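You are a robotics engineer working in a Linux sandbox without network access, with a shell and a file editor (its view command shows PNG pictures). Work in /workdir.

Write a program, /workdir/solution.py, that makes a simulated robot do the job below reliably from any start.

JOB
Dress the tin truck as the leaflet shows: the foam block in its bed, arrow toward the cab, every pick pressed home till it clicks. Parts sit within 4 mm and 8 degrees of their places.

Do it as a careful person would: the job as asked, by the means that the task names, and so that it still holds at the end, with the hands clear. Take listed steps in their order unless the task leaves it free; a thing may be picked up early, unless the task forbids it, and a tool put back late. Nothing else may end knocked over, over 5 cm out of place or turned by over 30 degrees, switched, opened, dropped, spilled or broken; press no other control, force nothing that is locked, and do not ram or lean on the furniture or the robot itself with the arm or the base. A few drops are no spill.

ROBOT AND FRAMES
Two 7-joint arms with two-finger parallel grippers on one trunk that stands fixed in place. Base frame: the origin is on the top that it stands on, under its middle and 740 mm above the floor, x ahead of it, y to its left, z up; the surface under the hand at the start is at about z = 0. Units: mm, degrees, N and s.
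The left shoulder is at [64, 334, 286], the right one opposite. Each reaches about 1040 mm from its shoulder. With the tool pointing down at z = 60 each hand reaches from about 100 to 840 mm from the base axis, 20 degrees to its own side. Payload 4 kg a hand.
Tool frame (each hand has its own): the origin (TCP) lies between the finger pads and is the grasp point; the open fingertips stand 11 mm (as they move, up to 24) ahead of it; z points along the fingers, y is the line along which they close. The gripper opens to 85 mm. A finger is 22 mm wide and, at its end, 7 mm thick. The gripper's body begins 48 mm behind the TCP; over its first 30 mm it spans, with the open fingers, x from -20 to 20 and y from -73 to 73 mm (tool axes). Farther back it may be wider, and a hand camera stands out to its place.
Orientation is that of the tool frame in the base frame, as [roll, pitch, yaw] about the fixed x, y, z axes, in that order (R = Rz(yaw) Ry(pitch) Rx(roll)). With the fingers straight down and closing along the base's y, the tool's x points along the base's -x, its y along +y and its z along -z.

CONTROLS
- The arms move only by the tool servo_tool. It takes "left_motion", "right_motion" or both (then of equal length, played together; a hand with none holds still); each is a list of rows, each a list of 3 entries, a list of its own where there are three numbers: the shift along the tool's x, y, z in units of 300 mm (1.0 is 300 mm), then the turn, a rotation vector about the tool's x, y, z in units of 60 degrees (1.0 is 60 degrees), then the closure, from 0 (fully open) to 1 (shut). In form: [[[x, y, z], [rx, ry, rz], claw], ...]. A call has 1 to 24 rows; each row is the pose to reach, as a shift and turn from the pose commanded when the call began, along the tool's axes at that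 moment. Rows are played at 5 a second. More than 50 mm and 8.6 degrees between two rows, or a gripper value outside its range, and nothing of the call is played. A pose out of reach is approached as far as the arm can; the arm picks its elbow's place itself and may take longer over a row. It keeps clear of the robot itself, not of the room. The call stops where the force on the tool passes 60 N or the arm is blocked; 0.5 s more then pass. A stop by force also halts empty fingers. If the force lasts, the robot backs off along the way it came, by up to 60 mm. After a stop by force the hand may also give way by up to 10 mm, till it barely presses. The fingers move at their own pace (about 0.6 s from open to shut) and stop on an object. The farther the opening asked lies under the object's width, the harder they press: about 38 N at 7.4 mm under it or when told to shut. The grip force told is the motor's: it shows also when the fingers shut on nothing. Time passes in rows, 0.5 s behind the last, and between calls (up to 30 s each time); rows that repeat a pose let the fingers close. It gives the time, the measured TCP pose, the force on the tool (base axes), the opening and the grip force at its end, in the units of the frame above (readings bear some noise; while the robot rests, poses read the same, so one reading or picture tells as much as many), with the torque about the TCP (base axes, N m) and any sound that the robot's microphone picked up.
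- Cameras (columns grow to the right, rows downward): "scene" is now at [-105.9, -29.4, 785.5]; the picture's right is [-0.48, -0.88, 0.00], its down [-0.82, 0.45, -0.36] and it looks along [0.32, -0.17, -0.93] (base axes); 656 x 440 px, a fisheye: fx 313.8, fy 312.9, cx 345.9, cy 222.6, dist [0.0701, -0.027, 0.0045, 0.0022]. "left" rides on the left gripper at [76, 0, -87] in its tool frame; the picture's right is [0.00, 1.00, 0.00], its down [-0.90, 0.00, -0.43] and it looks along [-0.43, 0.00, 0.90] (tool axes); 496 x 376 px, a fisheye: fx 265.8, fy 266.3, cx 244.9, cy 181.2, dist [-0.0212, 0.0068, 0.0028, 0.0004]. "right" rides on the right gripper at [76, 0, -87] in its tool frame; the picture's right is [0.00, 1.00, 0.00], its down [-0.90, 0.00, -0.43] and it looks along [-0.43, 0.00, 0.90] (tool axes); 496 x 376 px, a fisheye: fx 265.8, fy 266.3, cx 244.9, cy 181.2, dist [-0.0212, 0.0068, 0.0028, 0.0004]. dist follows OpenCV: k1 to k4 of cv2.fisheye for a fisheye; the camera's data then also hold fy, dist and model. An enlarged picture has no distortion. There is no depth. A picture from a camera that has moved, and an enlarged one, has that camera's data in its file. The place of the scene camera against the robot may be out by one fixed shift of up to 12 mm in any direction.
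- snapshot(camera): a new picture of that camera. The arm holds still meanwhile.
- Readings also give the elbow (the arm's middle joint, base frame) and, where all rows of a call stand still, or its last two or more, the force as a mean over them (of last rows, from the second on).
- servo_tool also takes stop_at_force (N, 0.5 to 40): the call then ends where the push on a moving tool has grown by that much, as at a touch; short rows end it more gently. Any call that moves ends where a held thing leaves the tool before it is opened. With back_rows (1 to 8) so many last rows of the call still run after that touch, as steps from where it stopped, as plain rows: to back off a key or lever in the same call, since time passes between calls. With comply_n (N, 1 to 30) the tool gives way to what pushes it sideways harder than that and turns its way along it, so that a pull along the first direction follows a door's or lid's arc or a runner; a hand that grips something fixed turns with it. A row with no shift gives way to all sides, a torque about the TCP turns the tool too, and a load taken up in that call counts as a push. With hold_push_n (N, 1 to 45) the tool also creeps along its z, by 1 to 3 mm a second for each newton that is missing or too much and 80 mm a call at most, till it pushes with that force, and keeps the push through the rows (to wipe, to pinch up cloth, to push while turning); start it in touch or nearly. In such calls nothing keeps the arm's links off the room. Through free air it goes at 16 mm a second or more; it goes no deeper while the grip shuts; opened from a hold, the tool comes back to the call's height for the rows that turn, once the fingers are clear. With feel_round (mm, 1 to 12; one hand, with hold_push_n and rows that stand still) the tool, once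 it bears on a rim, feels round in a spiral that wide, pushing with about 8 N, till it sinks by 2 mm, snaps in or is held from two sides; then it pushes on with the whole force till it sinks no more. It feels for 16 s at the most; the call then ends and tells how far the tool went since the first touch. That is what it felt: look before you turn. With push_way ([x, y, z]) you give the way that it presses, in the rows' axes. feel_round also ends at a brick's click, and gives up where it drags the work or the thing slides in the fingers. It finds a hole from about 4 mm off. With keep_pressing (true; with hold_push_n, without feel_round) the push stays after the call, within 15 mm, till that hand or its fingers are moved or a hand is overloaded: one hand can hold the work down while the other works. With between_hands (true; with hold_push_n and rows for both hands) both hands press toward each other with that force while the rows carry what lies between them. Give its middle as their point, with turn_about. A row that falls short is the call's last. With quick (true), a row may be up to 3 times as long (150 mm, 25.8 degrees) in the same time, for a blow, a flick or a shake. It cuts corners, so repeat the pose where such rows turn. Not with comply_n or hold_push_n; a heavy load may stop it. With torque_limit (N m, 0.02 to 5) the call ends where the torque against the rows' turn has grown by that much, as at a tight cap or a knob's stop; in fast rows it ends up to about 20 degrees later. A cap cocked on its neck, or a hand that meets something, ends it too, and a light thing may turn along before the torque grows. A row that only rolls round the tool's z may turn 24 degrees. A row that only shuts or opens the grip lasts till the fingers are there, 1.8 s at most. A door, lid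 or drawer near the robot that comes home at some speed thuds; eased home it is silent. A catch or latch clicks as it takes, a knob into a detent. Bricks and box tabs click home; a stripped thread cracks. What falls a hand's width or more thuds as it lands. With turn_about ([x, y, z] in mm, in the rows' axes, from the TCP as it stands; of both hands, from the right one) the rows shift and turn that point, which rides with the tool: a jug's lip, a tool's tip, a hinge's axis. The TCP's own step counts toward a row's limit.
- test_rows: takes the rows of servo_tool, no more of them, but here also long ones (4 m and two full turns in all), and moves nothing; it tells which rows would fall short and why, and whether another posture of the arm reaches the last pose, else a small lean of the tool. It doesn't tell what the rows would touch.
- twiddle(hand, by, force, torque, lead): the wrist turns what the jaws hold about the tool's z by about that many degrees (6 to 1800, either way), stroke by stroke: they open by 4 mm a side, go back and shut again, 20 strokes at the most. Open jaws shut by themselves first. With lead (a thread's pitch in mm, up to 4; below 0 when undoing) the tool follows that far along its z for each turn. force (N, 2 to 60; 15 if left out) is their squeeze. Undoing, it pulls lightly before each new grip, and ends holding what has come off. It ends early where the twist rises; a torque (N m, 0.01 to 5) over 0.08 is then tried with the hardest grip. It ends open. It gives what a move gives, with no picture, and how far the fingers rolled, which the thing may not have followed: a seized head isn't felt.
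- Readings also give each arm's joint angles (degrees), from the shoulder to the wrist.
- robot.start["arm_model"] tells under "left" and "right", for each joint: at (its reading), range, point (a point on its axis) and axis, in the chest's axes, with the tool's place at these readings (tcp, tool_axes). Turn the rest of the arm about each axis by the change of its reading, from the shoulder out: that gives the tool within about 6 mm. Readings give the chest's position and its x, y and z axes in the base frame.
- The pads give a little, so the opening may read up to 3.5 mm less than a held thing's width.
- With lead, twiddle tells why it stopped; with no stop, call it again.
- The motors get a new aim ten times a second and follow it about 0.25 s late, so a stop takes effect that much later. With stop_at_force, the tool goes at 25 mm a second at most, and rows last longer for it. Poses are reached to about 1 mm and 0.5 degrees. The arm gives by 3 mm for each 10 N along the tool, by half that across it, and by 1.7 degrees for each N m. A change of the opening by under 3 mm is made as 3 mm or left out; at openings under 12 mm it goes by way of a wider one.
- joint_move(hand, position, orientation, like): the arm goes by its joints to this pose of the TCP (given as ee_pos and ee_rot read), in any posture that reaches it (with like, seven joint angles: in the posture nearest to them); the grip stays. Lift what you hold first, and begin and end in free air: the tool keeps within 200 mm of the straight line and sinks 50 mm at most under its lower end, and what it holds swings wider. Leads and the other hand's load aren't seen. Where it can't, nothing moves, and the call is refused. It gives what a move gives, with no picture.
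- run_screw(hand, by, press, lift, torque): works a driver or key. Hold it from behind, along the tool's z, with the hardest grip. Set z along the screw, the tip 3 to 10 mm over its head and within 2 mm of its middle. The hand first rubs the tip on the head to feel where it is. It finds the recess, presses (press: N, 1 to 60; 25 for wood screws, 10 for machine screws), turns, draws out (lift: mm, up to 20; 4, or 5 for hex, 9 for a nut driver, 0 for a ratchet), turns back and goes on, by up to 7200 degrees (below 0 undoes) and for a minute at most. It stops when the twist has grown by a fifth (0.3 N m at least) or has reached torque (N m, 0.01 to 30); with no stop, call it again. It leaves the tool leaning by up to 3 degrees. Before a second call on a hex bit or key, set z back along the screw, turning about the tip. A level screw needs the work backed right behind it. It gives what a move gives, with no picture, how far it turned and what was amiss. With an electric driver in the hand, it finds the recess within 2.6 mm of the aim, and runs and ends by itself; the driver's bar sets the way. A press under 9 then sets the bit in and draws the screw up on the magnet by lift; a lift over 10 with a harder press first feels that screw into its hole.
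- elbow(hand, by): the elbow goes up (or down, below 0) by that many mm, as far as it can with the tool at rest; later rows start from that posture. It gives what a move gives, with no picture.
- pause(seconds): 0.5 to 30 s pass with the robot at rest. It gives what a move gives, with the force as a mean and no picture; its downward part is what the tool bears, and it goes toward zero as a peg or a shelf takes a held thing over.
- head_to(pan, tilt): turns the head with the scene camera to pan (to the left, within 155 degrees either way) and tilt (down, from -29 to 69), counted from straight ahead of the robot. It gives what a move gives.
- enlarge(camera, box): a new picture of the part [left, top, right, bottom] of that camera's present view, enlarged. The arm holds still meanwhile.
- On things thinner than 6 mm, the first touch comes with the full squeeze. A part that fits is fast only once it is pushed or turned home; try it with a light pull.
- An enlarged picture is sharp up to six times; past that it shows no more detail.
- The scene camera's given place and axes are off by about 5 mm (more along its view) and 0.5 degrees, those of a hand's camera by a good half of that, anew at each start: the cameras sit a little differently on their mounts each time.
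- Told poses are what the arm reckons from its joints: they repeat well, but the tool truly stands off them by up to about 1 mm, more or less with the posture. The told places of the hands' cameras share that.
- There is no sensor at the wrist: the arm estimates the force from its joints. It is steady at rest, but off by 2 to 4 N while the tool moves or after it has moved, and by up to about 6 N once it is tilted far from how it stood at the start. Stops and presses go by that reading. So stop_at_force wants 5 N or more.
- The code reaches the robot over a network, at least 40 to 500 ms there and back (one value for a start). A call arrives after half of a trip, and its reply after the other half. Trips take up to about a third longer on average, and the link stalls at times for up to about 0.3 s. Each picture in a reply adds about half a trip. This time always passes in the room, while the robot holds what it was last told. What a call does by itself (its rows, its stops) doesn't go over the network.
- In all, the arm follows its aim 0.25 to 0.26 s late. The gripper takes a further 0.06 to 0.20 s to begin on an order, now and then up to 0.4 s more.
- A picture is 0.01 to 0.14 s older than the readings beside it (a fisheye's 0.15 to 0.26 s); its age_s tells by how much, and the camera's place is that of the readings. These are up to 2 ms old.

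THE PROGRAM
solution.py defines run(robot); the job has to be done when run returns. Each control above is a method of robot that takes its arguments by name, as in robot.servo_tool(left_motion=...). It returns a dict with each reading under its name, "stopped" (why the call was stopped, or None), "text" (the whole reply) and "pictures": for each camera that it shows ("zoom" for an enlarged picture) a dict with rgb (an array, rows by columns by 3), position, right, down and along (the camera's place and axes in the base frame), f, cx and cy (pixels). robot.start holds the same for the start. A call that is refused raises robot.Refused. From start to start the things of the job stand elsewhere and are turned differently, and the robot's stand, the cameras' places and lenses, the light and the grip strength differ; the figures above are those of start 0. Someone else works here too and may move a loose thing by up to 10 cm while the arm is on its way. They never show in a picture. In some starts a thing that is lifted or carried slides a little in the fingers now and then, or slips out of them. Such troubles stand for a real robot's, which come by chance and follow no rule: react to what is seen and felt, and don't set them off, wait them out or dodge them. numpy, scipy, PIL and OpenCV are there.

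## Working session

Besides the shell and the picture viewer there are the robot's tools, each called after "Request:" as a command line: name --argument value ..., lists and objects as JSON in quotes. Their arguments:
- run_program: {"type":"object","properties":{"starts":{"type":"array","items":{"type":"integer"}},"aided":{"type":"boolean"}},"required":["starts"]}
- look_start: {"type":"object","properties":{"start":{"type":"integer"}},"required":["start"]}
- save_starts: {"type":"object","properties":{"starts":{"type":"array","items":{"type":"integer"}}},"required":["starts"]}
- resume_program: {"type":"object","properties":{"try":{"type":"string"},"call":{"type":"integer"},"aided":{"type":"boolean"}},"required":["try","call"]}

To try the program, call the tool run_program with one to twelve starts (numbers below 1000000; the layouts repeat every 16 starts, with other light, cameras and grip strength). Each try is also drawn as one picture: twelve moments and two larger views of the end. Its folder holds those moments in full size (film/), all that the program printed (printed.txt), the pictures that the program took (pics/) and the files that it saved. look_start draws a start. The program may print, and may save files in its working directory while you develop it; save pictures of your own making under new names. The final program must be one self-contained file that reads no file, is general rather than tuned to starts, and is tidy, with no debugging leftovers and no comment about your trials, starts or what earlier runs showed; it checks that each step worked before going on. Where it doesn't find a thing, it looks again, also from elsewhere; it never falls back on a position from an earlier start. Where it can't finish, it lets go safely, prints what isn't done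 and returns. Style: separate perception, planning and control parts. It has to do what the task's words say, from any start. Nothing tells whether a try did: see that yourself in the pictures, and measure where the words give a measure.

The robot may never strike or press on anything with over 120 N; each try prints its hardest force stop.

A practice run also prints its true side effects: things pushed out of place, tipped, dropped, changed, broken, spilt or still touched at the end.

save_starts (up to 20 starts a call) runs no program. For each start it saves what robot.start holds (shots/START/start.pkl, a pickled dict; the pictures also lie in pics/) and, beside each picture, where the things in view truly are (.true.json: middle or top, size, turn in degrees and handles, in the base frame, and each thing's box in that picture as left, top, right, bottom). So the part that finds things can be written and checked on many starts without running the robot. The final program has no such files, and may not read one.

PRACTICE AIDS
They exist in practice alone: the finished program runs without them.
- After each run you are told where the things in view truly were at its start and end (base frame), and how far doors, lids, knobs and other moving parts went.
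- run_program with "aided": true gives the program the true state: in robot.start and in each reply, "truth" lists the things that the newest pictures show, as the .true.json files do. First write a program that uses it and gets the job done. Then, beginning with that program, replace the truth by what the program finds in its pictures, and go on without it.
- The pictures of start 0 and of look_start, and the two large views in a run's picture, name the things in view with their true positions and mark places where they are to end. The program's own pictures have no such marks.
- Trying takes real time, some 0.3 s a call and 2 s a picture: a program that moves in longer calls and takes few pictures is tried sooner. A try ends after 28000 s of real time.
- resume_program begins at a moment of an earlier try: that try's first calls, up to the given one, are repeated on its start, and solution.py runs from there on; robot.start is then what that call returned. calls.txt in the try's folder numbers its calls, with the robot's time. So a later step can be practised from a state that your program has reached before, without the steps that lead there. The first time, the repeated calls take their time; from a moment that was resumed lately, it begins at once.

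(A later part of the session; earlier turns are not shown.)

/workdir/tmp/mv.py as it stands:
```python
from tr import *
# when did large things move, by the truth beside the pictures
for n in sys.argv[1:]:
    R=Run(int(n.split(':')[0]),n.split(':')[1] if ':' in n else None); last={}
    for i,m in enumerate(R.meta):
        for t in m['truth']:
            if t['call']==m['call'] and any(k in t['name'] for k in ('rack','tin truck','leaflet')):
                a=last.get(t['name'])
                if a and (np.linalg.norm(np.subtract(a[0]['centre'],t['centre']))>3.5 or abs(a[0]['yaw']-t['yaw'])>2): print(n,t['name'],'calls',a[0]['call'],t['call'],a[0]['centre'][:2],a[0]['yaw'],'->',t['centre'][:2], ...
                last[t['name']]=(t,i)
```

View /workdir/tmp/a.png

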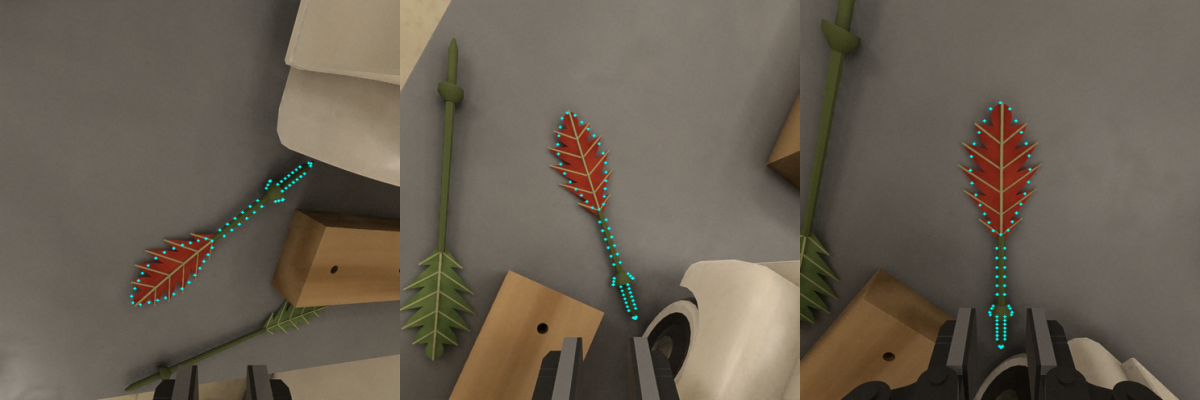

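```bash
cd /workdir; f=runs/032_start71/log.txt; awk '$1>700 && $1<860' $f | grep -v "inhand\| \. \|truth\|park" | cut -c1-165 | head -24; echo; f=runs/032_start69/log.txt;  awk '$1>1180 && $1<1600' $f | awk '!/inhand/ || (++n%5==1)' | grep -v "truth\|park\|= show\|  measure$\|gap 2[24]\.\|gap 1[48]\." | cut -c1-150 | head -100; PYTHONPATH=$PYTHONPATH:dev python tmp/mv.py 69
```

```text
 704.5 #344 p74   follow_foam True [ 0.4  2.3 -0.5] 0.4 [ 247.1 -270.5   46.7]
 704.5 #344 p74  = show True 
 704.5 #344 p74  measure
 704.5 #346 p76  insert 4
 717.1 #351 p76  = insert <ins yaw-142 short7 c0.1> 
 720.2 #353 p76  press_round <yellow blossom [ 248. -338.  146.] ax[  0   0 100] s0.00 sp9.0 err[-0.3  1.3  5.6] dt0(t0)> 4
 729.8 #358 p76   push_home right [[ 247.9 -337.8  197.3] z[   0    0 -100] x[ 97 -26   0]]
 734.3 #361 p76   = push_home True 
 735.4 #362 p76 plant 5
 735.4 #362 p76  examine <cream pumpkin [ 450. -105.   31.] ax[ 51 -83  21] s0.66 sp4.0 err[ 0.1 -4.7  9.2] dt-6(t84)>
 747.8 #369 p79  = examine (<cream pumpkin [449. -99.  24.] ax[ 53 -84   9] s0.73 sp1.1 err[-0.3  0.9  1.2] dt1(t84)>,()) 
 747.8 #369 p79  make_room <cream pumpkin [449. -99.  24.] ax[ 53 -84   9] s0.73 sp1.1 err[-0.3  0.9  1.2] dt1(t84)> 5 None
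 747.8 #369 p79  = make_room False cpu7
 747.8 #369 p79 !! plant no way to bring the cream pumpkin to its hole
 747.8 #369 p79 PRINT setback: no way to bring the cream pumpkin to its hole
 747.8 #369 p79 plant 5
 747.8 #369 p79  examine <cream pumpkin [449. -99.  24.] ax[ 53 -84   9] s0.73 sp1.1 err[-0.3  0.9  1.2] dt1(t84)>
 762.0 #373 p81  = examine (<cream pumpkin [449. -99.  24.] ax[ 53 -84  10] s0.73 sp1.2 err[-0.7  1.2  1.1] dt1(t84)>,()) 
 762.0 #373 p81  make_room <cream pumpkin [449. -99.  24.] ax[ 53 -84  10] s0.73 sp1.2 err[-0.7  1.2  1.1] dt1(t84)> 5 None
 762.0 #373 p81  = make_room False cpu8
 762.0 #373 p81 !! plant no way to bring the cream pumpkin to its hole
 762.0 #373 p81 PRINT setback: no way to bring the cream pumpkin to its hole
 762.0 #373 p81 plant 5
 762.0 #373 p81  examine <cream pumpkin [449. -99.  24.] ax[ 53 -84  10] s0.73 sp1.2 err[-0.7  1.2  1.1] dt1(t84)>

1184.1 #637 p120   aim_again right <green leaf [ 210. -533.    6.] ax[28 96 -2] s0.77 sp0.7 err[ 0.4  1.2 -0.2] dt0(t91) dyaw-0> <stem z-20 lean100 bi
1184.1 #638 p121   = aim_again [[ 185.9 -617.2   25.9] z[  4  15 -99] x[-28 -95 -15]] 
1189.5 #641 p121     . r [ 186.1 -617.2   25.7] F [ 0.9 -1.6  0.3] gap 5.1 35.6  
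1193.3 #642 p121     . r [ 186.  -617.5   96.1] F [-0.8 -2.1 -0.4] gap 5.1 35.4  
1193.3 #642 p121  hand_over <face z136 lean15 bite9.0 op24>
1213.0 #652 p123    inhand <green leaf [ 356. -144.  279.] ax[-44  22  87] s0.73 sp1.6 err[0.  0.3 1. ] dt0(t29) dyaw-1> [-0.7 -1.  -0.4] [-0.5  0.2 -
1228.3 #659 p123     . l [ 315.2 -125.   350.4] F [-0.1  2.3 -0.8] gap 8.1 38.6  
1231.5 #661 p123  show 9
1250.8 #668 p124   follow_foam False [0. 0. 0.] 0.0 [ 248.7 -282.9   47. ]
1250.8 #669 p125   follow_foam False [0. 0. 0.] 0.0 [ 248.7 -282.9   47. ]
1250.8 #669 p125  look_at_foam (right)
1259.1 #674 p126  = look_at_foam () 
1259.1 #674 p126  show 9
1270.4 #680 p127   follow_foam True [-0.3  0.8 -0. ] 0.0 [ 248.9 -282.8   46.1]
1270.4 #682 p129   inhand <green leaf [ 378. -280.  269.] ax[  8  -1 100] s0.59 sp1.1 err[ 0.4 -0.3  0.3] dt-0(t5) dyaw-0> [0.8 0.6 0.5] [-4.7  0.6  0
1270.4 #682 p129   inhand <green leaf [ 378. -280.  269.] ax[  8  -1 100] s0.59 sp1.1 err[ 0.3 -0.4 -0.1] dt-0(t5) dyaw-0> [0.9 0.5 0.1] [-4.7  0.6 -0
1270.4 #682 p129  insert 9
1276.8 #685 p129     . l [ 291.4 -207.   321.8] F [ 0.5  0.2 -0.2] gap 7.6 39.1  
1277.8 #686 p129     . l [ 292.3 -206.3  315.5] F [0.3 0.  0.4] gap 7.6 38.8  
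1281.6 #687 p129     . l [ 291.7 -206.3  310. ] F [-0.9  1.3 -0.4] gap 7.6 37.9 stopped in row 16 (left hand): FORCE 
1283.4 #689 p129     . l [ 291.8 -204.2  315.9] F [-1.1  0.3 -1. ] gap 7.6 38.9  
1286.7 #690 p129     . l [ 291.9 -204.3  310. ] F [-0.7 -0.5 -0.1] gap 7.6 38.8 stopped in row 14 (left hand): FORCE 
1288.7 #692 p129     . l [ 292.2 -209.3  315.9] F [-0.4  0.3 -1.9] gap 7.6 38.5  
1291.7 #693 p129     . l [ 291.6 -208.9  309.8] F [-0.9 -0.2  0.5] gap 7.6 38.7 stopped in row 12 (left hand): FORCE 
1293.7 #695 p129     . l [ 289.2 -206.5  315.3] F [-0.7  0.1 -0.4] gap 7.6 39.1  
1297.4 #696 p129     . l [ 289.2 -207.1  310.2] F [-0.4 -0.8 -1. ] gap 7.6 38.5 stopped in row 15 (left hand): FORCE 
1299.3 #698 p129     . l [ 295.  -206.4  314.8] F [-1.3 -0.4  0.3] gap 7.6 38.6  
1303.0 #699 p129     . l [ 294. -206.  310.] F [-0.8  0.4  0.6] gap 7.6 38.8 stopped in row 16 (left hand): FORCE 
1305.4 #701 p129  !! insert the green leaf missed its hole
1305.4 #701 p129 !! plant the green leaf missed its hole
1305.4 #701 p129 PRINT setback: the green leaf missed its hole
1305.4 #701 p129 plant 9
1305.4 #701 p129  show 9
1310.3 #704 p130   follow_foam True [-0.1 -3.6  0. ] -0.0 [ 248.8 -286.4   46.1]
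1310.3 #706 p132   inhand <green leaf [ 406. -279.  270.] ax[  1   0 100] s0.59 sp1.1 err[0.8 0.2 0.9] dt1(t0) dyaw-0> [-0.4  0.2  1.1] [-0.7  0.   0.
1310.3 #706 p132   inhand <green leaf [ 406. -279.  270.] ax[  1   0 100] s0.59 sp1.1 err[0.8 0.2 0.9] dt1(t0) dyaw-0> [-0.4  0.2  1.1] [-0.7  0.   0.
1310.3 #706 p132  insert 9
1316.4 #709 p132     . l [ 291.8 -210.1  321.9] F [-0.2  0.4 -0.9] gap 7.6 38.8  
1317.3 #710 p132     . l [ 291.2 -210.2  315.1] F [-0.8  1.  -0.1] gap 7.6 38.9  
1322.0 #711 p132     . l [ 291.5 -210.6  300.7] F [-1.1  0.2 -0.6] gap 7.6 38.5  
1323.9 #712 p132     . l [ 291.1 -210.   289. ] F [-1.2 -0.3 -0.1] gap 7.6 38.7  
1323.9 #712 p132  = insert <ins yaw90 short0 c0.8> 
1323.9 #712 p132  push_home left [[ 291.3 -210.3  281.8] z[  9 -27 -96] x[  2  96 -27]]
1325.7 #713 p132     . l [ 290.7 -211.2  283.3] F [-1.5  0.2  5.2] gap 7.6 39.4  
1329.0 #717 p132     . l [ 291.7 -212.1  282. ] F [-1.  -1.  10.5] gap 7.6 38.3  snap
1329.8 #718 p132  = push_home True 
1330.8 #719 p132    . l [ 291.1 -210.6  282.3] F [ 0.9 -1.5  7.5] gap 7.6 38.5  
1334.0 #721 p132 plant 10
1334.0 #721 p132  examine <green leaf [ 596. -426.    3.] ax[ 85 -53  -3] s0.69 sp3.8 err[ 0.7 -0.2 -1.8] dt-0(t92) dyaw-0>
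1345.1 #727 p134  = examine (<green leaf [ 595. -426.    6.] ax[ 84 -54  -2] s0.86 sp1.3 err[0.1 0.4 1.1] dt-1(t92) dyaw-0>,()) 
1345.1 #727 p134  = best_taking <right <stem z26 lean-90 bite6.1 op22> c0.0 dep[0. 0. 0.]> 
1345.1 #727 p134  take <green leaf [ 595. -426.    6.] ax[ 84 -54  -2] s0.86 sp1.3 err[0.1 0.4 1.1] dt-1(t92) dyaw-0> <right <stem z26 lean-90 bite6.1
1349.4 #728 p134     . r [ 577.6 -346.9  119. ] F [-1.  -0.9  1.9] gap 21.9 0.0  
1353.5 #730 p134   aim_again right <green leaf [ 595. -426.    6.] ax[ 84 -54  -2] s0.86 sp1.3 err[0.1 0.4 1.1] dt-1(t92) dyaw-0> <stem z26 lean-90 bi
1353.5 #731 p135   = aim_again [[ 563.1 -405.3   24.8] z[  -2    1 -100] x[ 84 -54  -2]] 
1355.5 #732 p135     . r [ 563.4 -405.3   49.5] F [-3.2 -1.3  1.7] gap 21.9 0.1  
1357.5 #733 p135     . r [ 563.5 -405.7   24.6] F [-1.4 -1.8  1.7] gap 21.9 0.1  
1358.8 #734 p135     . r [ 563.5 -405.8   24.7] F [-1.6 -1.3  1.5] gap 4.9 35.5  
1362.6 #735 p135     . r [ 563.4 -405.3   94.8] F [-1.  -1.7 -2.3] gap 4.9 35.9  
1362.6 #735 p135  hand_over <face z136 lean-0 bite9.0 op24>
1378.2 #743 p137    inhand <green leaf [ 369. -135.  286.] ax[-67   9  74] s0.74 sp1.0 err[-0.6 -1.3 -1. ] dt0(t42) dyaw5> [ 0.5 -0.3 -1.4] [-0.1 -0.3
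1391.7 #749 p137     . l [ 312.5 -125.3  349.7] F [-0.3  2.  -3. ] gap 8.1 38.4  
1394.7 #751 p137  show 10
1413.4 #759 p138   follow_foam True [ 1.3 -1.4  0. ] -0.0 [ 248.5 -287.8   46.1]
1413.4 #761 p140   inhand <green leaf [ 330. -103.  325.] ax[  8   1 100] s0.49 sp2.5 err[0.4 1.7 0. ] dt1(t4) dyaw-1> [1.6 0.2 0.7] [ 4.5  0.5 -0. ]
1413.4 #761 p140   inhand <green leaf [333. -78. 322.] ax[  3 -29  96] s0.35 sp4.9 err[ 3.3 26.8 -2.9] dt13(t4) dyaw-1> [ 4.6  0.9 -5.2] [  1.5 -17.4 
1413.4 #761 p140  insert 10
1413.4 #761 p140  !! insert the grip does not suit the hole
1413.4 #761 p140 !! plant the grip does not suit the hole
1413.4 #761 p140 PRINT setback: the grip does not suit the hole
1413.4 #761 p140 plant 10
1413.4 #761 p140  hand_over <stem z74 lean-90 bite10.0 op22>
1415.8 #762 p140     . r [ 365.2 -233.8  318.1] F [-0.3 -2.1 -2. ] gap 21.9 0.0  
1421.6 #767 p142    inhand <green leaf [ 374. -120.  294.] ax[-77 -18  61] s0.58 sp1.4 err[0.6 1.2 0.8] dt-1(t53) dyaw0> [-1.   0.7  0.5] [ 0.2 -0.1  
1421.6 #767 p142    inhand <green leaf [ 374. -120.  294.] ax[-77 -18  61] s0.58 sp1.4 err[0.6 1.2 0.8] dt-1(t53) dyaw0> [-1.   0.7  0.5] [ 0.2 -0.1  
1426.3 #769 p142     . r [ 380.5 -157.6  304.4] F [-3.3 -2.4 -1.8] gap 21.9 0.2  
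1428.3 #770 p142     . r [ 371.  -134.3  301.3] F [-0.3 -1.3 -3.1] gap 21.9 0.1  
1429.5 #771 p142     . r [ 370.9 -134.3  301. ] F [-1.2 -0.9 -3. ] gap 4.1 34.5  
1432.4 #773 p142  hand_over <face z136 lean-0 bite9.0 op24>
1447.4 #782 p144    inhand <green leaf [374. 120. 294.] ax[-78 -18  61] s0.74 sp1.0 err[-0.9 -0.4 -0.6] dt-0(t53) dyaw6> [ 0.8 -0.6  0.8] [0.2 0.3 3.6
1460.6 #788 p144   joint_move left [  90.    2.   -8.  113.   48.   90. -115.] [  98.    2.    0.  114.   48.   90. -115.] None None
1466.3 #791 p144     . l [307.5 103.  346.3] F [ 2.  -4.5 -1.7] gap 7.6 39.3  
1469.3 #793 p144  show 10
1486.2 #798 p144  !! show no place from which to see the pick in the hand
1486.2 #798 p144 !! plant no place from which to see the pick in the hand
1486.2 #798 p144 PRINT setback: no place from which to see the pick in the hand
1486.2 #798 p144 plant 10
1486.2 #798 p144  show 10
1504.1 #799 p144  !! show no place from which to see the pick in the hand
1504.1 #799 p144 !! plant no place from which to see the pick in the hand
1504.1 #799 p144 PRINT setback: no place from which to see the pick in the hand
1504.1 #799 p144 plant 10
1504.1 #799 p144  show 10
1523.0 #803 p145   follow_foam True [-0.1  0.1 -0. ] 0.0 [ 248.4 -287.7   46.1]
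1523.0 #805 p147   inhand <green leaf [ 344. -151.  325.] ax[ -8   0 100] s0.49 sp1.6 err[0.6 0.3 0.1] dt-0(t5) dyaw0> [-0.8  0.6  0.6] [-4.5 -0.3 -0.
1523.0 #805 p147   inhand <green leaf [ 344. -151.  326.] ax[ -8   0 100] s0.49 sp1.6 err[0.6 0.1 0.8] dt-0(t5) dyaw-0> [-0.9  0.7  1.3] [-4.5 -0.3 -0
1523.0 #805 p147  insert 10
1529.2 #808 p147     . l [ 204.2 -216.2  321.4] F [-0.8 -0.1  1.1] gap 7.3 38.9  
1530.2 #809 p147     . l [ 205.2 -217.4  315.1] F [-2.3  0.2  0.4] gap 7.3 39.1  
1534.6 #810 p147     . l [ 204.3 -216.3  301.7] F [-0.9  2.   2.5] gap 7.3 38.9  
69 long pick rack calls 356 371 [510.0, -100.0] 90.0 -> [477.0, -99.0] 90.0
69 bare tin truck calls 457 479 [247.0, -156.0] 91.0 -> [248.0, -152.0] 91.0
69 bare tin truck calls 805 834 [248.0, -157.0] 91.0 -> [248.0, -285.0] 91.0
69 square pick rack calls 731 895 [335.0, -550.0] 90.0 -> [337.0, -570.0] 90.0
```

```bash
cd /workdir; ls; ls runs | tail -12; wc -l src/*; cat src/74_handling*
```

```text
__pycache__
dev
log.txt
pics
runs
shots
solution.py
src
start0
tmp
028_start73
029_start73
030_start73
031_start73
032_start66
032_start68
032_start69
032_start70
032_start71
032_start75
032_start76
032_start89
    32 src/00_head.py
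    94 src/10_geometry.py
    91 src/20_robot.py
   158 src/30_things.py
   161 src/40_picture.py
   263 src/42_large.py
   288 src/44_picks.py
    93 src/46_scene.py
   183 src/50_world.py
   111 src/52_views.py
   284 src/54_grips.py
    94 src/56_room.py
   133 src/60_control.py
    68 src/62_moves.py
   210 src/70_looking.py
   111 src/72_foam.py
    92 src/73_shifting.py
   177 src/74_handling.py
   236 src/76_planting.py
    89 src/80_job.py
  2968 total
# =============================================================================
# The job: handling the picks
# =============================================================================

# How far a pick may sit off its planned place in the fingers: along and about the axes of `Handler.handle`.
GRIP_SLACK = {"stem": (4, 1, 4, 2, 10, 12), "face": (5, 1, 5, 2, 12, 2), "head": (4, 1, 4, 10, 12, 10)}


class Handler:
    """Takes picks up, passes them between the hands, and lays them down."""

    def __init__(self, arms, scene, pilot, lookout):
        self.arms, self.scene, self.pilot, self.lookout = arms, scene, pilot, lookout
        self.hand = self.kind = self.grip = None    # of the pick that is being carried

    def held(self):
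        return Pick(self.kind, self.arms.tool(self.hand) @ inverse(self.grip.tool))

    def handle(self):
        """The point between the fingers, with z along the pick and y across the pads."""
        tool, axis = self.arms.tool(self.hand), self.held().frame[:3, 2]
        return frame_along(axis, place(tool, self.grip.middle), np.cross(tool[:3, 1], axis))

    def hold(self, hand, pick, grip, measured=False):
        """Note that a hand has a pick where it is now. Till it is measured, a blade may sit askew between the pads."""
        self.hand, self.kind = hand, pick.kind
        self.grip = replace(grip, tool=inverse(pick.frame) @ self.arms.tool(hand))
        balls = place_balls(inverse(self.grip.tool), pick.kind.balls)
        if grip.part == "face" and not measured:
            balls[:, 3] += 0.09 * np.linalg.norm(balls[:, :3] - grip.middle, axis=1)
        self.arms.load[hand] = balls

    def has(self, hand, grip):
        """Whether the fingers' gap fits the grip."""
        return grip.width - 4.2 < self.arms.gap(hand) < grip.width + 5

    def check_hold(self):
        if not self.has(self.hand, self.grip):
            spot, name = self.held().middle, self.kind.name
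            self.let_go()
            raise Lost(f"the {name} has slipped out of the fingers", spot)

    def grasp(self, hand, tool, grip):
        """Go in from the stand-off and pinch; if that fails, back out again."""
        arms = self.arms
        stopped = arms.slide(hand, tool @ shift(-40 * Z), tool @ shift(-25 * Z), row_mm=15, stop_at_force=20)
        stopped = stopped or arms.slide(hand, tool, row_mm=4, stop_at_force=8)
        if not stopped or apart(arms.tool(hand), tool)[0] < 4:
            arms.set_gap(hand, grip.width - 8)
            if self.has(hand, grip):
                return
        arms.set_gap(hand, grip.opening)
        arms.slide(hand, tool @ shift(-STAND_OFF * Z))
        raise Setback("the fingers missed the pick")

    def let_go(self, spare=0.0):
        hand, release = self.hand, self.grip.release + spare
        self.arms.load[hand] = np.zeros((0, 4))
        self.hand = self.kind = self.grip = None
        self.arms.set_gap(hand, release)
        self.arms.slide(hand, self.arms.tool(hand) @ shift(-(45 + 5 * spare) * Z), row_mm=12)

    def take(self, pick, taking, pictures):
        """Take up a loose pick that the pictures show."""
        arms, hand, grip = self.arms, taking.hand, taking.grip
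        tool = pick.frame @ grip.tool
        arms.set_gap(hand, grip.opening)
        self.pilot.go(hand, tool @ shift(-STAND_OFF * Z), [tool, shift(taking.departure[-1]) @ tool])
        self.grasp(hand, self.aim_again(hand, pick, grip, pictures), grip)
        self.scene.loose.remove(pick)
        self.hold(hand, pick, grip)
        arms.slide(hand, *(shift(taking.departure) @ arms.tool(hand)), row_mm=5, stop_at_force=15)
        self.check_hold()

    def aim_again(self, hand, pick, grip, pictures):
        """From just before a pick, check that it is still there; gives the corrected tool pose."""
        picture, screens = self.lookout.pick_picture(hand, pick), self.scene.fixtures()
        fit = fit_pick(pick.kind, pick.frame, [*pictures, picture], screens, [1.5] * len(pictures) + [0.3],
                       reaches=(4, 2, 1.5, 1))
        view = (picture, fit.frame, in_view(pick.kind, fit.frame, picture, screens))
        if pick_score(pick.kind, [view]) < UNSEEN - 0.04 or np.linalg.norm(fit.head - pick.head) > 8:
            self.scene.loose.remove(pick)
            raise Lost(f"the {pick.kind.name} is no longer where it was", pick.middle)
        middle, tool = place(grip.tool, grip.middle), pick.frame @ grip.tool
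        correction = place(fit.frame, middle) - place(pick.frame, middle)
        headroom = screens.headroom(place_balls(tool, hand_balls(grip.width)))
        correction[2] = max(correction[2], 0.6 - headroom) if headroom > 1 else 0
        pick.frame = shift(correction) @ pick.frame
        return shift(correction) @ tool

    def best_view(self, tool, needed, shunned=()):
        """The other hand's best pose to see the pick held at a tool pose, clear of the `needed` space; and its cost."""
        pick, world = Pick(self.kind, tool @ inverse(self.grip.tool)), self.scene.world()
        eyes = eyes_round(pick.middle, (25, 40, 55, 68, 80), (220, 330), 20)
        stems = place(pick.frame, np.outer([-pick.kind.foot, -pick.kind.foot / 2, 0], Z))
        holder = np.vstack([arm_balls(self.hand, posture(self.hand, tool))[1],
                            place_balls(tool, hand_balls(self.grip.width))])
        tools = looking_poses(pick.middle, eyes)
        costs = (pick_view_costs(world.plus(holder=holder), pick, eyes, [place(tool, CAMERA_MOUNT[:3, 3])])
                 + backdrop_costs(world, self.scene.table, pick.kind, eyes, stems))[:, None]
        for view in shunned:
            costs = np.where(apart(tools, view)[1] < 45, np.inf, costs)
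        return self.pilot.choose(OTHER[self.hand], tools, costs, world.plus(holder=needed), margin=40, spot=pick.middle)

    def watch(self, needed):
        """Bring the other hand's camera to a good view of the held pick."""
        other, shunned = OTHER[self.hand], []
        for _ in range(4):
            view, _ = self.best_view(self.arms.tool(self.hand), needed, shunned)
            if view is None:
                break
            self.pilot.used.append((other, view))
            with contextlib.suppress(NoWay):
                return self.arms.travel(self.pilot.world(other), other, view)
            shunned.append(view)
        raise NoWay("no place from which to see the pick in the hand")

    def measure(self):
        """Measure the pick in the hand with both hands' cameras, from where they are."""
        self.check_hold()
        kind, guess, handle = self.kind, self.held(), self.handle()
        pictures = [self.lookout.pick_picture(side, guess) for side in (self.hand, OTHER[self.hand])]

        def fitted(frame):
            return fit_pick(kind, frame, pictures, self.scene.fixtures(), (0.2, 1.0), handle,
                            GRIP_SLACK[self.grip.part])

        fit = best_fit(fitted, kind, guess.frame)
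        if fit.score < CLEAR:
            slips = turn(Y, np.arange(-60, 61, 4.0))[:, None] @ shift(grid([-8, 0, 8], [0], [-8, 0, 8]))
            frames = (handle @ slips @ inverse(handle) @ guess.frame).reshape(-1, 4, 4)
            other = best_fit(fitted, kind, frames[rough_scores(kind, frames, pictures).argmax()])
            fit = other if other.score > fit.score + 0.03 else fit
        self.check_hold()
        if fit.score < LIKELY:
            raise Setback(f"the {kind.name} is hard to make out in the hand")
        self.hold(self.hand, fit, self.grip, measured=True)

    def hand_over(self, taker):
        """Pass the pick to the other hand, which takes it with the grip `taker`."""
        arms, hand, other = self.arms, self.hand, OTHER[self.hand]
        frame = find_meeting(self.scene.world(), hand, self.kind, self.grip, taker, arms.postures(), self.pilot.used)
        if frame is None:
            raise NoWay("no place to pass the pick on")
        arms.set_gap(other, taker.opening)
        self.pilot.go(hand, frame @ self.grip.tool)
        self.check_hold()
        waiting = taker.tool @ shift(-(STAND_OFF + 10) * Z)
        if self.kind.flat:    # the waiting hand would see it edge on
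            self.watch(arms.body(hand))
            self.measure()
        arms.travel(self.pilot.world(other), other, self.held().frame @ waiting)
        if not self.kind.flat:
            self.measure()
        self.check_hold()
        pick = self.held()
        tool = pick.frame @ taker.tool
        if handover_room(self.grip, [taker])[0] < 1 or not reachable(self.scene.world(), other, tool[None], 2.0)[0][0]:
            raise Setback("the pick sits in the hand otherwise than planned")
        self.grasp(other, tool, taker)
        self.let_go(4)
        self.hold(other, pick, taker)
        self.check_hold()

    def put_down(self):
        """Lay the pick on a free part of the table."""
        self.check_hold()
        tools, costs = laying_poses(self.scene, self.kind, self.grip)
        goal, _ = self.pilot.choose(self.hand, shift(30 * Z) @ tools, costs, margin=14)
        if goal is None:
            raise NoWay("no place to lay the pick down")
        self.pilot.go(self.hand, goal)
        self.arms.slide(self.hand, shift(-29 * Z) @ goal, row_mm=3, stop_at_force=6)
        self.check_hold()
        pick = self.held()
        self.let_go(4)
        self.scene.loose.append(pick.toppled())
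```

```bash
cd /workdir; cat src/76_planting* src/80_job*
```

```text
# =============================================================================
# The job: planting the picks
# =============================================================================

FEELING_OFFSETS = [(0, 0), (2.5, 0), (-2.5, 0), (0, 2.5), (0, -2.5)]
AWKWARD = 8.0       # a taking that costs more is worth making room for
ARM_GIVE = 0.3      # mm for each newton along the tool


class Planter:
    """Fetches picks and presses them into the foam."""

    def __init__(self, arms, scene, pilot, lookout, shifter):
        self.arms, self.scene, self.pilot, self.lookout, self.shifter = arms, scene, pilot, lookout, shifter
        self.handler = Handler(arms, scene, pilot, lookout)
        self.tried = []    # for the present hole: the spots of the picks that were gone for
        self.grasped = []  # and the tool poses at which they were grasped

    def begin(self):
        self.tried, self.grasped, self.pilot.used = [], [], []

    def choose_pick(self, kind):
        if not any(pick.kind is kind for pick in self.scene.loose):
            self.lookout.search([kind])
        picks = [pick for pick in self.scene.loose if pick.kind is kind]
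        if not picks:
            raise Setback(f"no {kind.name} is to be found")
        pick = min(picks, key=lambda pick: sum(np.linalg.norm(pick.middle - spot) < 40 for spot in self.tried)
                   - pick.score)
        self.tried.append(pick.middle)
        return pick

    def best_taking(self, scene, pick, index):
        """The best way to take a pick for its hole in some scene; None if there is none."""
        world = scene.lacking(pick).world()
        options = takings(world, pick)
        for option in options:
            tool = pick.frame @ option.grip.tool
            option.cost += 5 * sum(np.dot(apart(tool, earlier), (1, 0.6)) < 15 for earlier in self.grasped)
        relay = Relay(world, pick.kind, scene.hole(index), self.arms.postures())
        return relay.best(sorted(options, key=lambda option: option.cost))[0]

    def make_room(self, pick, index, taking):
        """Move something if that makes a pick much easier to take; tells whether it did."""
        def cost_in(scene, step=0 * Z):
            option = self.best_taking(scene.lacking(pick), replace(pick, frame=shift(step) @ pick.frame), index)
            return np.inf if option is None else option.cost

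        plans = [(cost_in(self.scene.rolled(distance)) + 0.03 * abs(distance), self.shifter.roll, distance)
                 for distance in ROLL_DISTANCES if self.shifter.may_roll(distance)]
        plans += [(cost_in(self.scene.pushed("long rack", step)) + 1, self.shifter.shove, step)
                  for step in self.shifter.shoves(pick)]
        plans += [(cost_in(self.scene, step) + 2, functools.partial(self.shifter.drag, pick), step)
                  for step in self.shifter.drags(pick)]
        plans += [(cost_in(self.scene.lacking(other)) + 2, self.lay_aside, other) for other in self.scene.loose
                  if other is not pick and ball_room(other.balls, pick.balls) < 60]
        for cost, action, subject in sorted(plans, key=lambda plan: plan[0])[:3]:
            if cost < (np.inf if taking is None else taking.cost - 3):
                with contextlib.suppress(NoWay):
                    action(subject)
                    return True
        return False

    def lay_aside(self, pick):
        pick, pictures = self.lookout.examine(pick)
        options = takings(self.scene.lacking(pick).world(), pick)
        if not options:
            raise NoWay(f"no way to take the {pick.kind.name}")
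        self.handler.take(pick, options[0], pictures)
        self.handler.put_down()

    def fetch(self, pick, pictures, index):
        """Take up a pick in a grip that leads to its hole."""
        taking = self.best_taking(self.scene, pick, index)
        for _ in range(2):
            if taking is not None and taking.cost < AWKWARD or not self.make_room(pick, index, taking):
                break
            pick, pictures = self.lookout.examine(pick)
            taking = self.best_taking(self.scene, pick, index)
        if taking is None:
            raise NoWay(f"no way to bring the {pick.kind.name} to its hole")
        self.grasped.append(pick.frame @ taking.grip.tool)
        self.handler.take(pick, taking, pictures)

    def regrip(self, index):
        """Pass the pick on until a hand holds it in a grip that suits the hole."""
        handler = self.handler
        for _ in range(4):
            relay = Relay(self.scene.world(), handler.kind, self.scene.hole(index), self.arms.postures())
            taking, following = relay.best([Taking(handler.hand, handler.grip, None, 0.0)])
            if taking is None:
                break
            if not following:
                return
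            handler.hand_over(following[0])
        handler.put_down()
        raise Setback("the grip does not lead to the hole")

    def insertion(self, index):
        hand, kind, grip = self.handler.hand, self.handler.kind, self.handler.grip
        way = best_insertion(self.scene.world(), hand, kind, grip, self.scene.hole(index), self.arms.joints(hand))
        if way is None:
            raise NoWay("the grip does not suit the hole")
        return way

    def plan_showing(self, frame):
        """Where to hold the pick near its insertion so that both cameras see it, and the space needed from there."""
        scene, handler, plans = self.scene, self.handler, []
        tools, costs = showing_poses(scene.world(), scene.table, handler.kind, handler.grip, frame)
        for _ in range(8):
            goal, cost = self.pilot.choose(handler.hand, tools, costs, margin=12)
            if goal is None or len(plans) == 3:
                break
            needed = self.pilot.sweep(handler.hand, between(goal, frame @ handler.grip.tool, (0, 0.5, 1)))
            view, view_cost = handler.best_view(goal, needed)
            if view is not None:
                plans.append((cost + view_cost, goal, needed))
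            costs = np.where(apart(tools, goal)[0] < 70, np.inf, costs)
        if not plans:
            raise NoWay("no room over the hole")
        return min(plans, key=lambda plan: plan[0])[1:]

    def show(self, index):
        """Hold the pick near its hole as it will go in, under both cameras; tells whether they see the foam's rings."""
        handler, hand, frame = self.handler, self.handler.hand, self.insertion(index).frame
        goal, needed = self.plan_showing(frame)
        self.pilot.go(hand, goal, [frame @ handler.grip.tool])
        handler.check_hold()
        handler.watch(needed)
        return self.lookout.follow_foam(hand) or self.lookout.follow_foam(OTHER[hand])

    def aim(self, index):
        """Measure both the hole and the pick in the hand."""
        if not self.show(index):
            self.lookout.look_at_foam([OTHER[self.handler.hand]])
            self.show(index)
        self.handler.measure()

    def insert(self, index):
        """Feel the stem into its hole; gives the insertion."""
        arms, way = self.arms, self.insertion(index)
        hand, kind, grip = self.handler.hand, self.handler.kind, self.handler.grip

        def tool(depth, aside=(0, 0)):
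            return way.frame @ shift((*aside, kind.foot - depth)) @ grip.tool

        self.pilot.go(hand, tool(-50), [tool(kind.foot)])
        if arms.slide(hand, tool(-12), row_mm=12, stop_at_force=12):
            arms.slide(hand, shift(40 * Z) @ arms.tool(hand), row_mm=15)
            self.lookout.look_at_foam([OTHER[hand]])
            raise Setback(f"the {kind.name} met something over its hole")
        clear = -5
        for aside in FEELING_OFFSETS:
            arms.slide(hand, tool(clear, aside), row_mm=4, stop_at_force=8)
            self.handler.check_hold()
            if not arms.slide(hand, tool(9, aside), row_mm=0.8, stop_at_force=5):
                arms.slide(hand, tool(min(kind.foot - way.short, kind.foot - 7), aside), row_mm=2, stop_at_force=8)
                self.handler.check_hold()
                return replace(way, frame=way.frame @ shift((*aside, 0)))
            clear = min(clear, tool(0)[2, 3] - arms.tool(hand)[2, 3] - 5)
            arms.slide(hand, tool(clear - 1, aside), row_mm=6)
        arms.slide(hand, tool(-50), row_mm=15)
        raise Setback(f"the {kind.name} missed its hole")

    def push_home(self, hand, home):
        """Push down to the tool pose `home`, harder and harder; tells whether the pick clicked or is all the way in."""
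        arms, rest = self.arms, self.arms.force(hand)[2]
        arms.slide(hand, shift(-2.5 * Z) @ home, row_mm=2, stop_at_force=22)
        for _ in range(9):
            if arms.has_heard("snap") or arms.force(hand)[2] - rest > 31:
                break
            arms.slide(hand, shift(-1.5 * Z) @ arms.tool(hand))
        push, short = arms.force(hand)[2] - rest, arms.tool(hand)[2, 3] - home[2, 3]
        arms.slide(hand, shift(ARM_GIVE * max(push - 2, 0) * Z) @ arms.tool(hand))
        return arms.has_heard("snap") or push > 31 and abs(short) < 1.5

    def press_flat(self, index, way):
        """Push a leaf or the sign home in the grip, and use the hold to set the foam in the middle of the bed."""
        arms, handler, hand = self.arms, self.handler, self.handler.hand
        if not self.push_home(hand, way.frame @ handler.grip.tool):
            handler.check_hold()
            arms.slide(hand, shift(75 * Z) @ arms.tool(hand), row_mm=3, stop_at_force=12)
            raise Setback(f"the {handler.kind.name} did not click")
        bed = self.scene.bed()
        astray = (place(inverse(bed), handler.held().frame[:3, 3]) - HOLES[index])[1]
        if 1.2 < abs(astray) < BED_PLAY + 2:
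            arms.slide(hand, shift(-astray * bed[:3, 1]) @ arms.tool(hand), row_mm=1, stop_at_force=6)
            self.scene.frames["foam"] = shift(-astray * bed[:3, 1]) @ self.scene.frames["foam"]
        handler.let_go()

    def press_round(self, pick, index):
        """Press with the fingertips on the head of a round pick that stands in its hole."""
        tools, costs, gap = pressing_poses(pick.kind, self.scene.hole(index))
        world = self.scene.lacking(pick).world()
        choices = {hand: best_pose(world, hand, self.arms.joints(hand), tools, costs, hand_balls(gap), 3)
                   for hand in HANDS}
        hand = min(HANDS, key=lambda hand: choices[hand][1])
        home, short = choices[hand][0], pick.frame[2, 3] - self.scene.hole(index)[2, 3]
        if home is None:
            raise NoWay(f"no room to press the {pick.kind.name}")
        self.pilot.go(hand, shift(50 * Z) @ home, [home])
        self.arms.set_gap(hand, gap)
        self.arms.slide(hand, shift((max(short, 8) + 4) * Z) @ home, row_mm=12, stop_at_force=12)
        clicked = self.push_home(hand, home)
        self.arms.slide(hand, shift(50 * Z) @ home)
        if not clicked:
            raise Setback(f"the {pick.kind.name} did not click")
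        self.scene.loose.remove(pick)

    def stands_in(self, pick, index):
        local = inverse(self.scene.hole(index)) @ pick.frame
        return np.hypot(*local[:2, 3]) < 6 and local[2, 3] < 19 and pick.standing

    def plant(self, index):
        """One go at a hole, from whatever state the last one left."""
        kind, handler = LEAFLET[index][0], self.handler
        if handler.kind is kind:
            handler.check_hold()
        elif handler.kind is not None:
            handler.put_down()
        self.arms.sounds.clear()
        if handler.kind is None:
            standing = [pick for pick in self.scene.loose if pick.kind is kind and self.stands_in(pick, index)]
            pick, pictures = self.lookout.examine(standing[0] if standing else self.choose_pick(kind))
            if self.stands_in(pick, index) and not kind.flat:
                return self.press_round(pick, index)
            self.fetch(pick, pictures, index)
        self.regrip(index)
        self.aim(index)
        self.arms.sounds.clear()
        way = self.insert(index)
        if kind.flat:
            return self.press_flat(index, way)
        handler.let_go()
        self.scene.loose.append(Pick(kind, shift(max(way.short, 5) * Z) @ way.frame))
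        self.press_round(self.scene.loose[-1], index)
# =============================================================================
# The job
# =============================================================================

def attempt(step, tries):
    """Do a step, again after each setback; tells whether it worked in the end."""
    for _ in range(tries):
        try:
            step()
            return True
        except (Setback, ValueError, LookupError, ArithmeticError) as setback:    # or a reckoning that came to nothing
            print("setback:", setback)
    return False


class Job:
    def __init__(self, robot):
        self.arms, self.scene = Arms(robot), Scene()
        self.pilot = Pilot(self.arms, self.scene)
        self.lookout = Lookout(self.arms, self.scene, self.pilot)
        self.loader = Loader(self.arms, self.scene, self.pilot, self.lookout)
        self.shifter = Shifter(self.arms, self.scene, self.pilot, self.lookout)
        self.planter = Planter(self.arms, self.scene, self.pilot, self.lookout, self.shifter)
        self.carrier = None    # the hand that carries the foam

    def look_round(self):
        pictures = self.lookout.survey()
        foam = self.scene.frames["foam"]
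        self.carrier = min(HANDS, key=lambda hand: np.linalg.norm(SHOULDER[hand] - foam[:3, 3]))
        self.lookout.calibrate(self.carrier)
        foam = self.scene.frames["foam"]
        self.scene.read_survey(pictures)
        self.scene.frames["foam"] = foam
        self.lookout.search(self.scene.missing(), pictures)

    def load_foam(self):
        if self.planter.handler.hand is not None:
            self.planter.handler.put_down()
        for pick in self.loader.in_the_way():
            self.planter.lay_aside(pick)
        self.lookout.look_at_bed(self.carrier)
        self.lookout.look_at_foam([self.carrier])
        if not self.loader.in_bed():
            self.loader.load(self.carrier)
            self.lookout.look_at_foam([self.carrier])
        if not self.loader.in_bed():
            raise Setback("the foam does not sit right in the bed")
        self.scene.loaded = True

    def plant(self, index):
        kind = LEAFLET[index][0]
        try:
            self.planter.plant(index)
        except Lost as loss:
            attempt(self.lookout.look_at_foam, 1)
            self.lookout.search(self.scene.missing(), near=loss.spot)
            raise
        self.scene.home[index] = kind

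    def plant_all(self):
        """Go through the leaflet, and once more through the holes that stayed empty."""
        for tries in (7, 4):
            for index in self.scene.free_holes():
                self.planter.begin()
                attempt(functools.partial(self.plant, index), tries)

    def clear_away(self):
        if self.planter.handler.hand is not None:
            attempt(self.planter.handler.put_down, 3)
        if self.scene.loaded:
            attempt(self.shifter.roll_back, 3)
        attempt(self.pilot.park_both, 2)

    def report(self):
        if not self.scene.loaded:
            print("not done: the foam is not in the bed")
        for index in self.scene.free_holes():
            print(f"not done: the {LEAFLET[index][0].name} at {LEAFLET[index][1]} is not home")

    def do(self):
        if attempt(self.look_round, 2) and attempt(self.load_foam, 4):
            attempt(functools.partial(self.lookout.calibrate, OTHER[self.carrier]), 4)
            self.plant_all()
        self.clear_away()
        self.report()


def run(robot):
    Job(robot).do()
```

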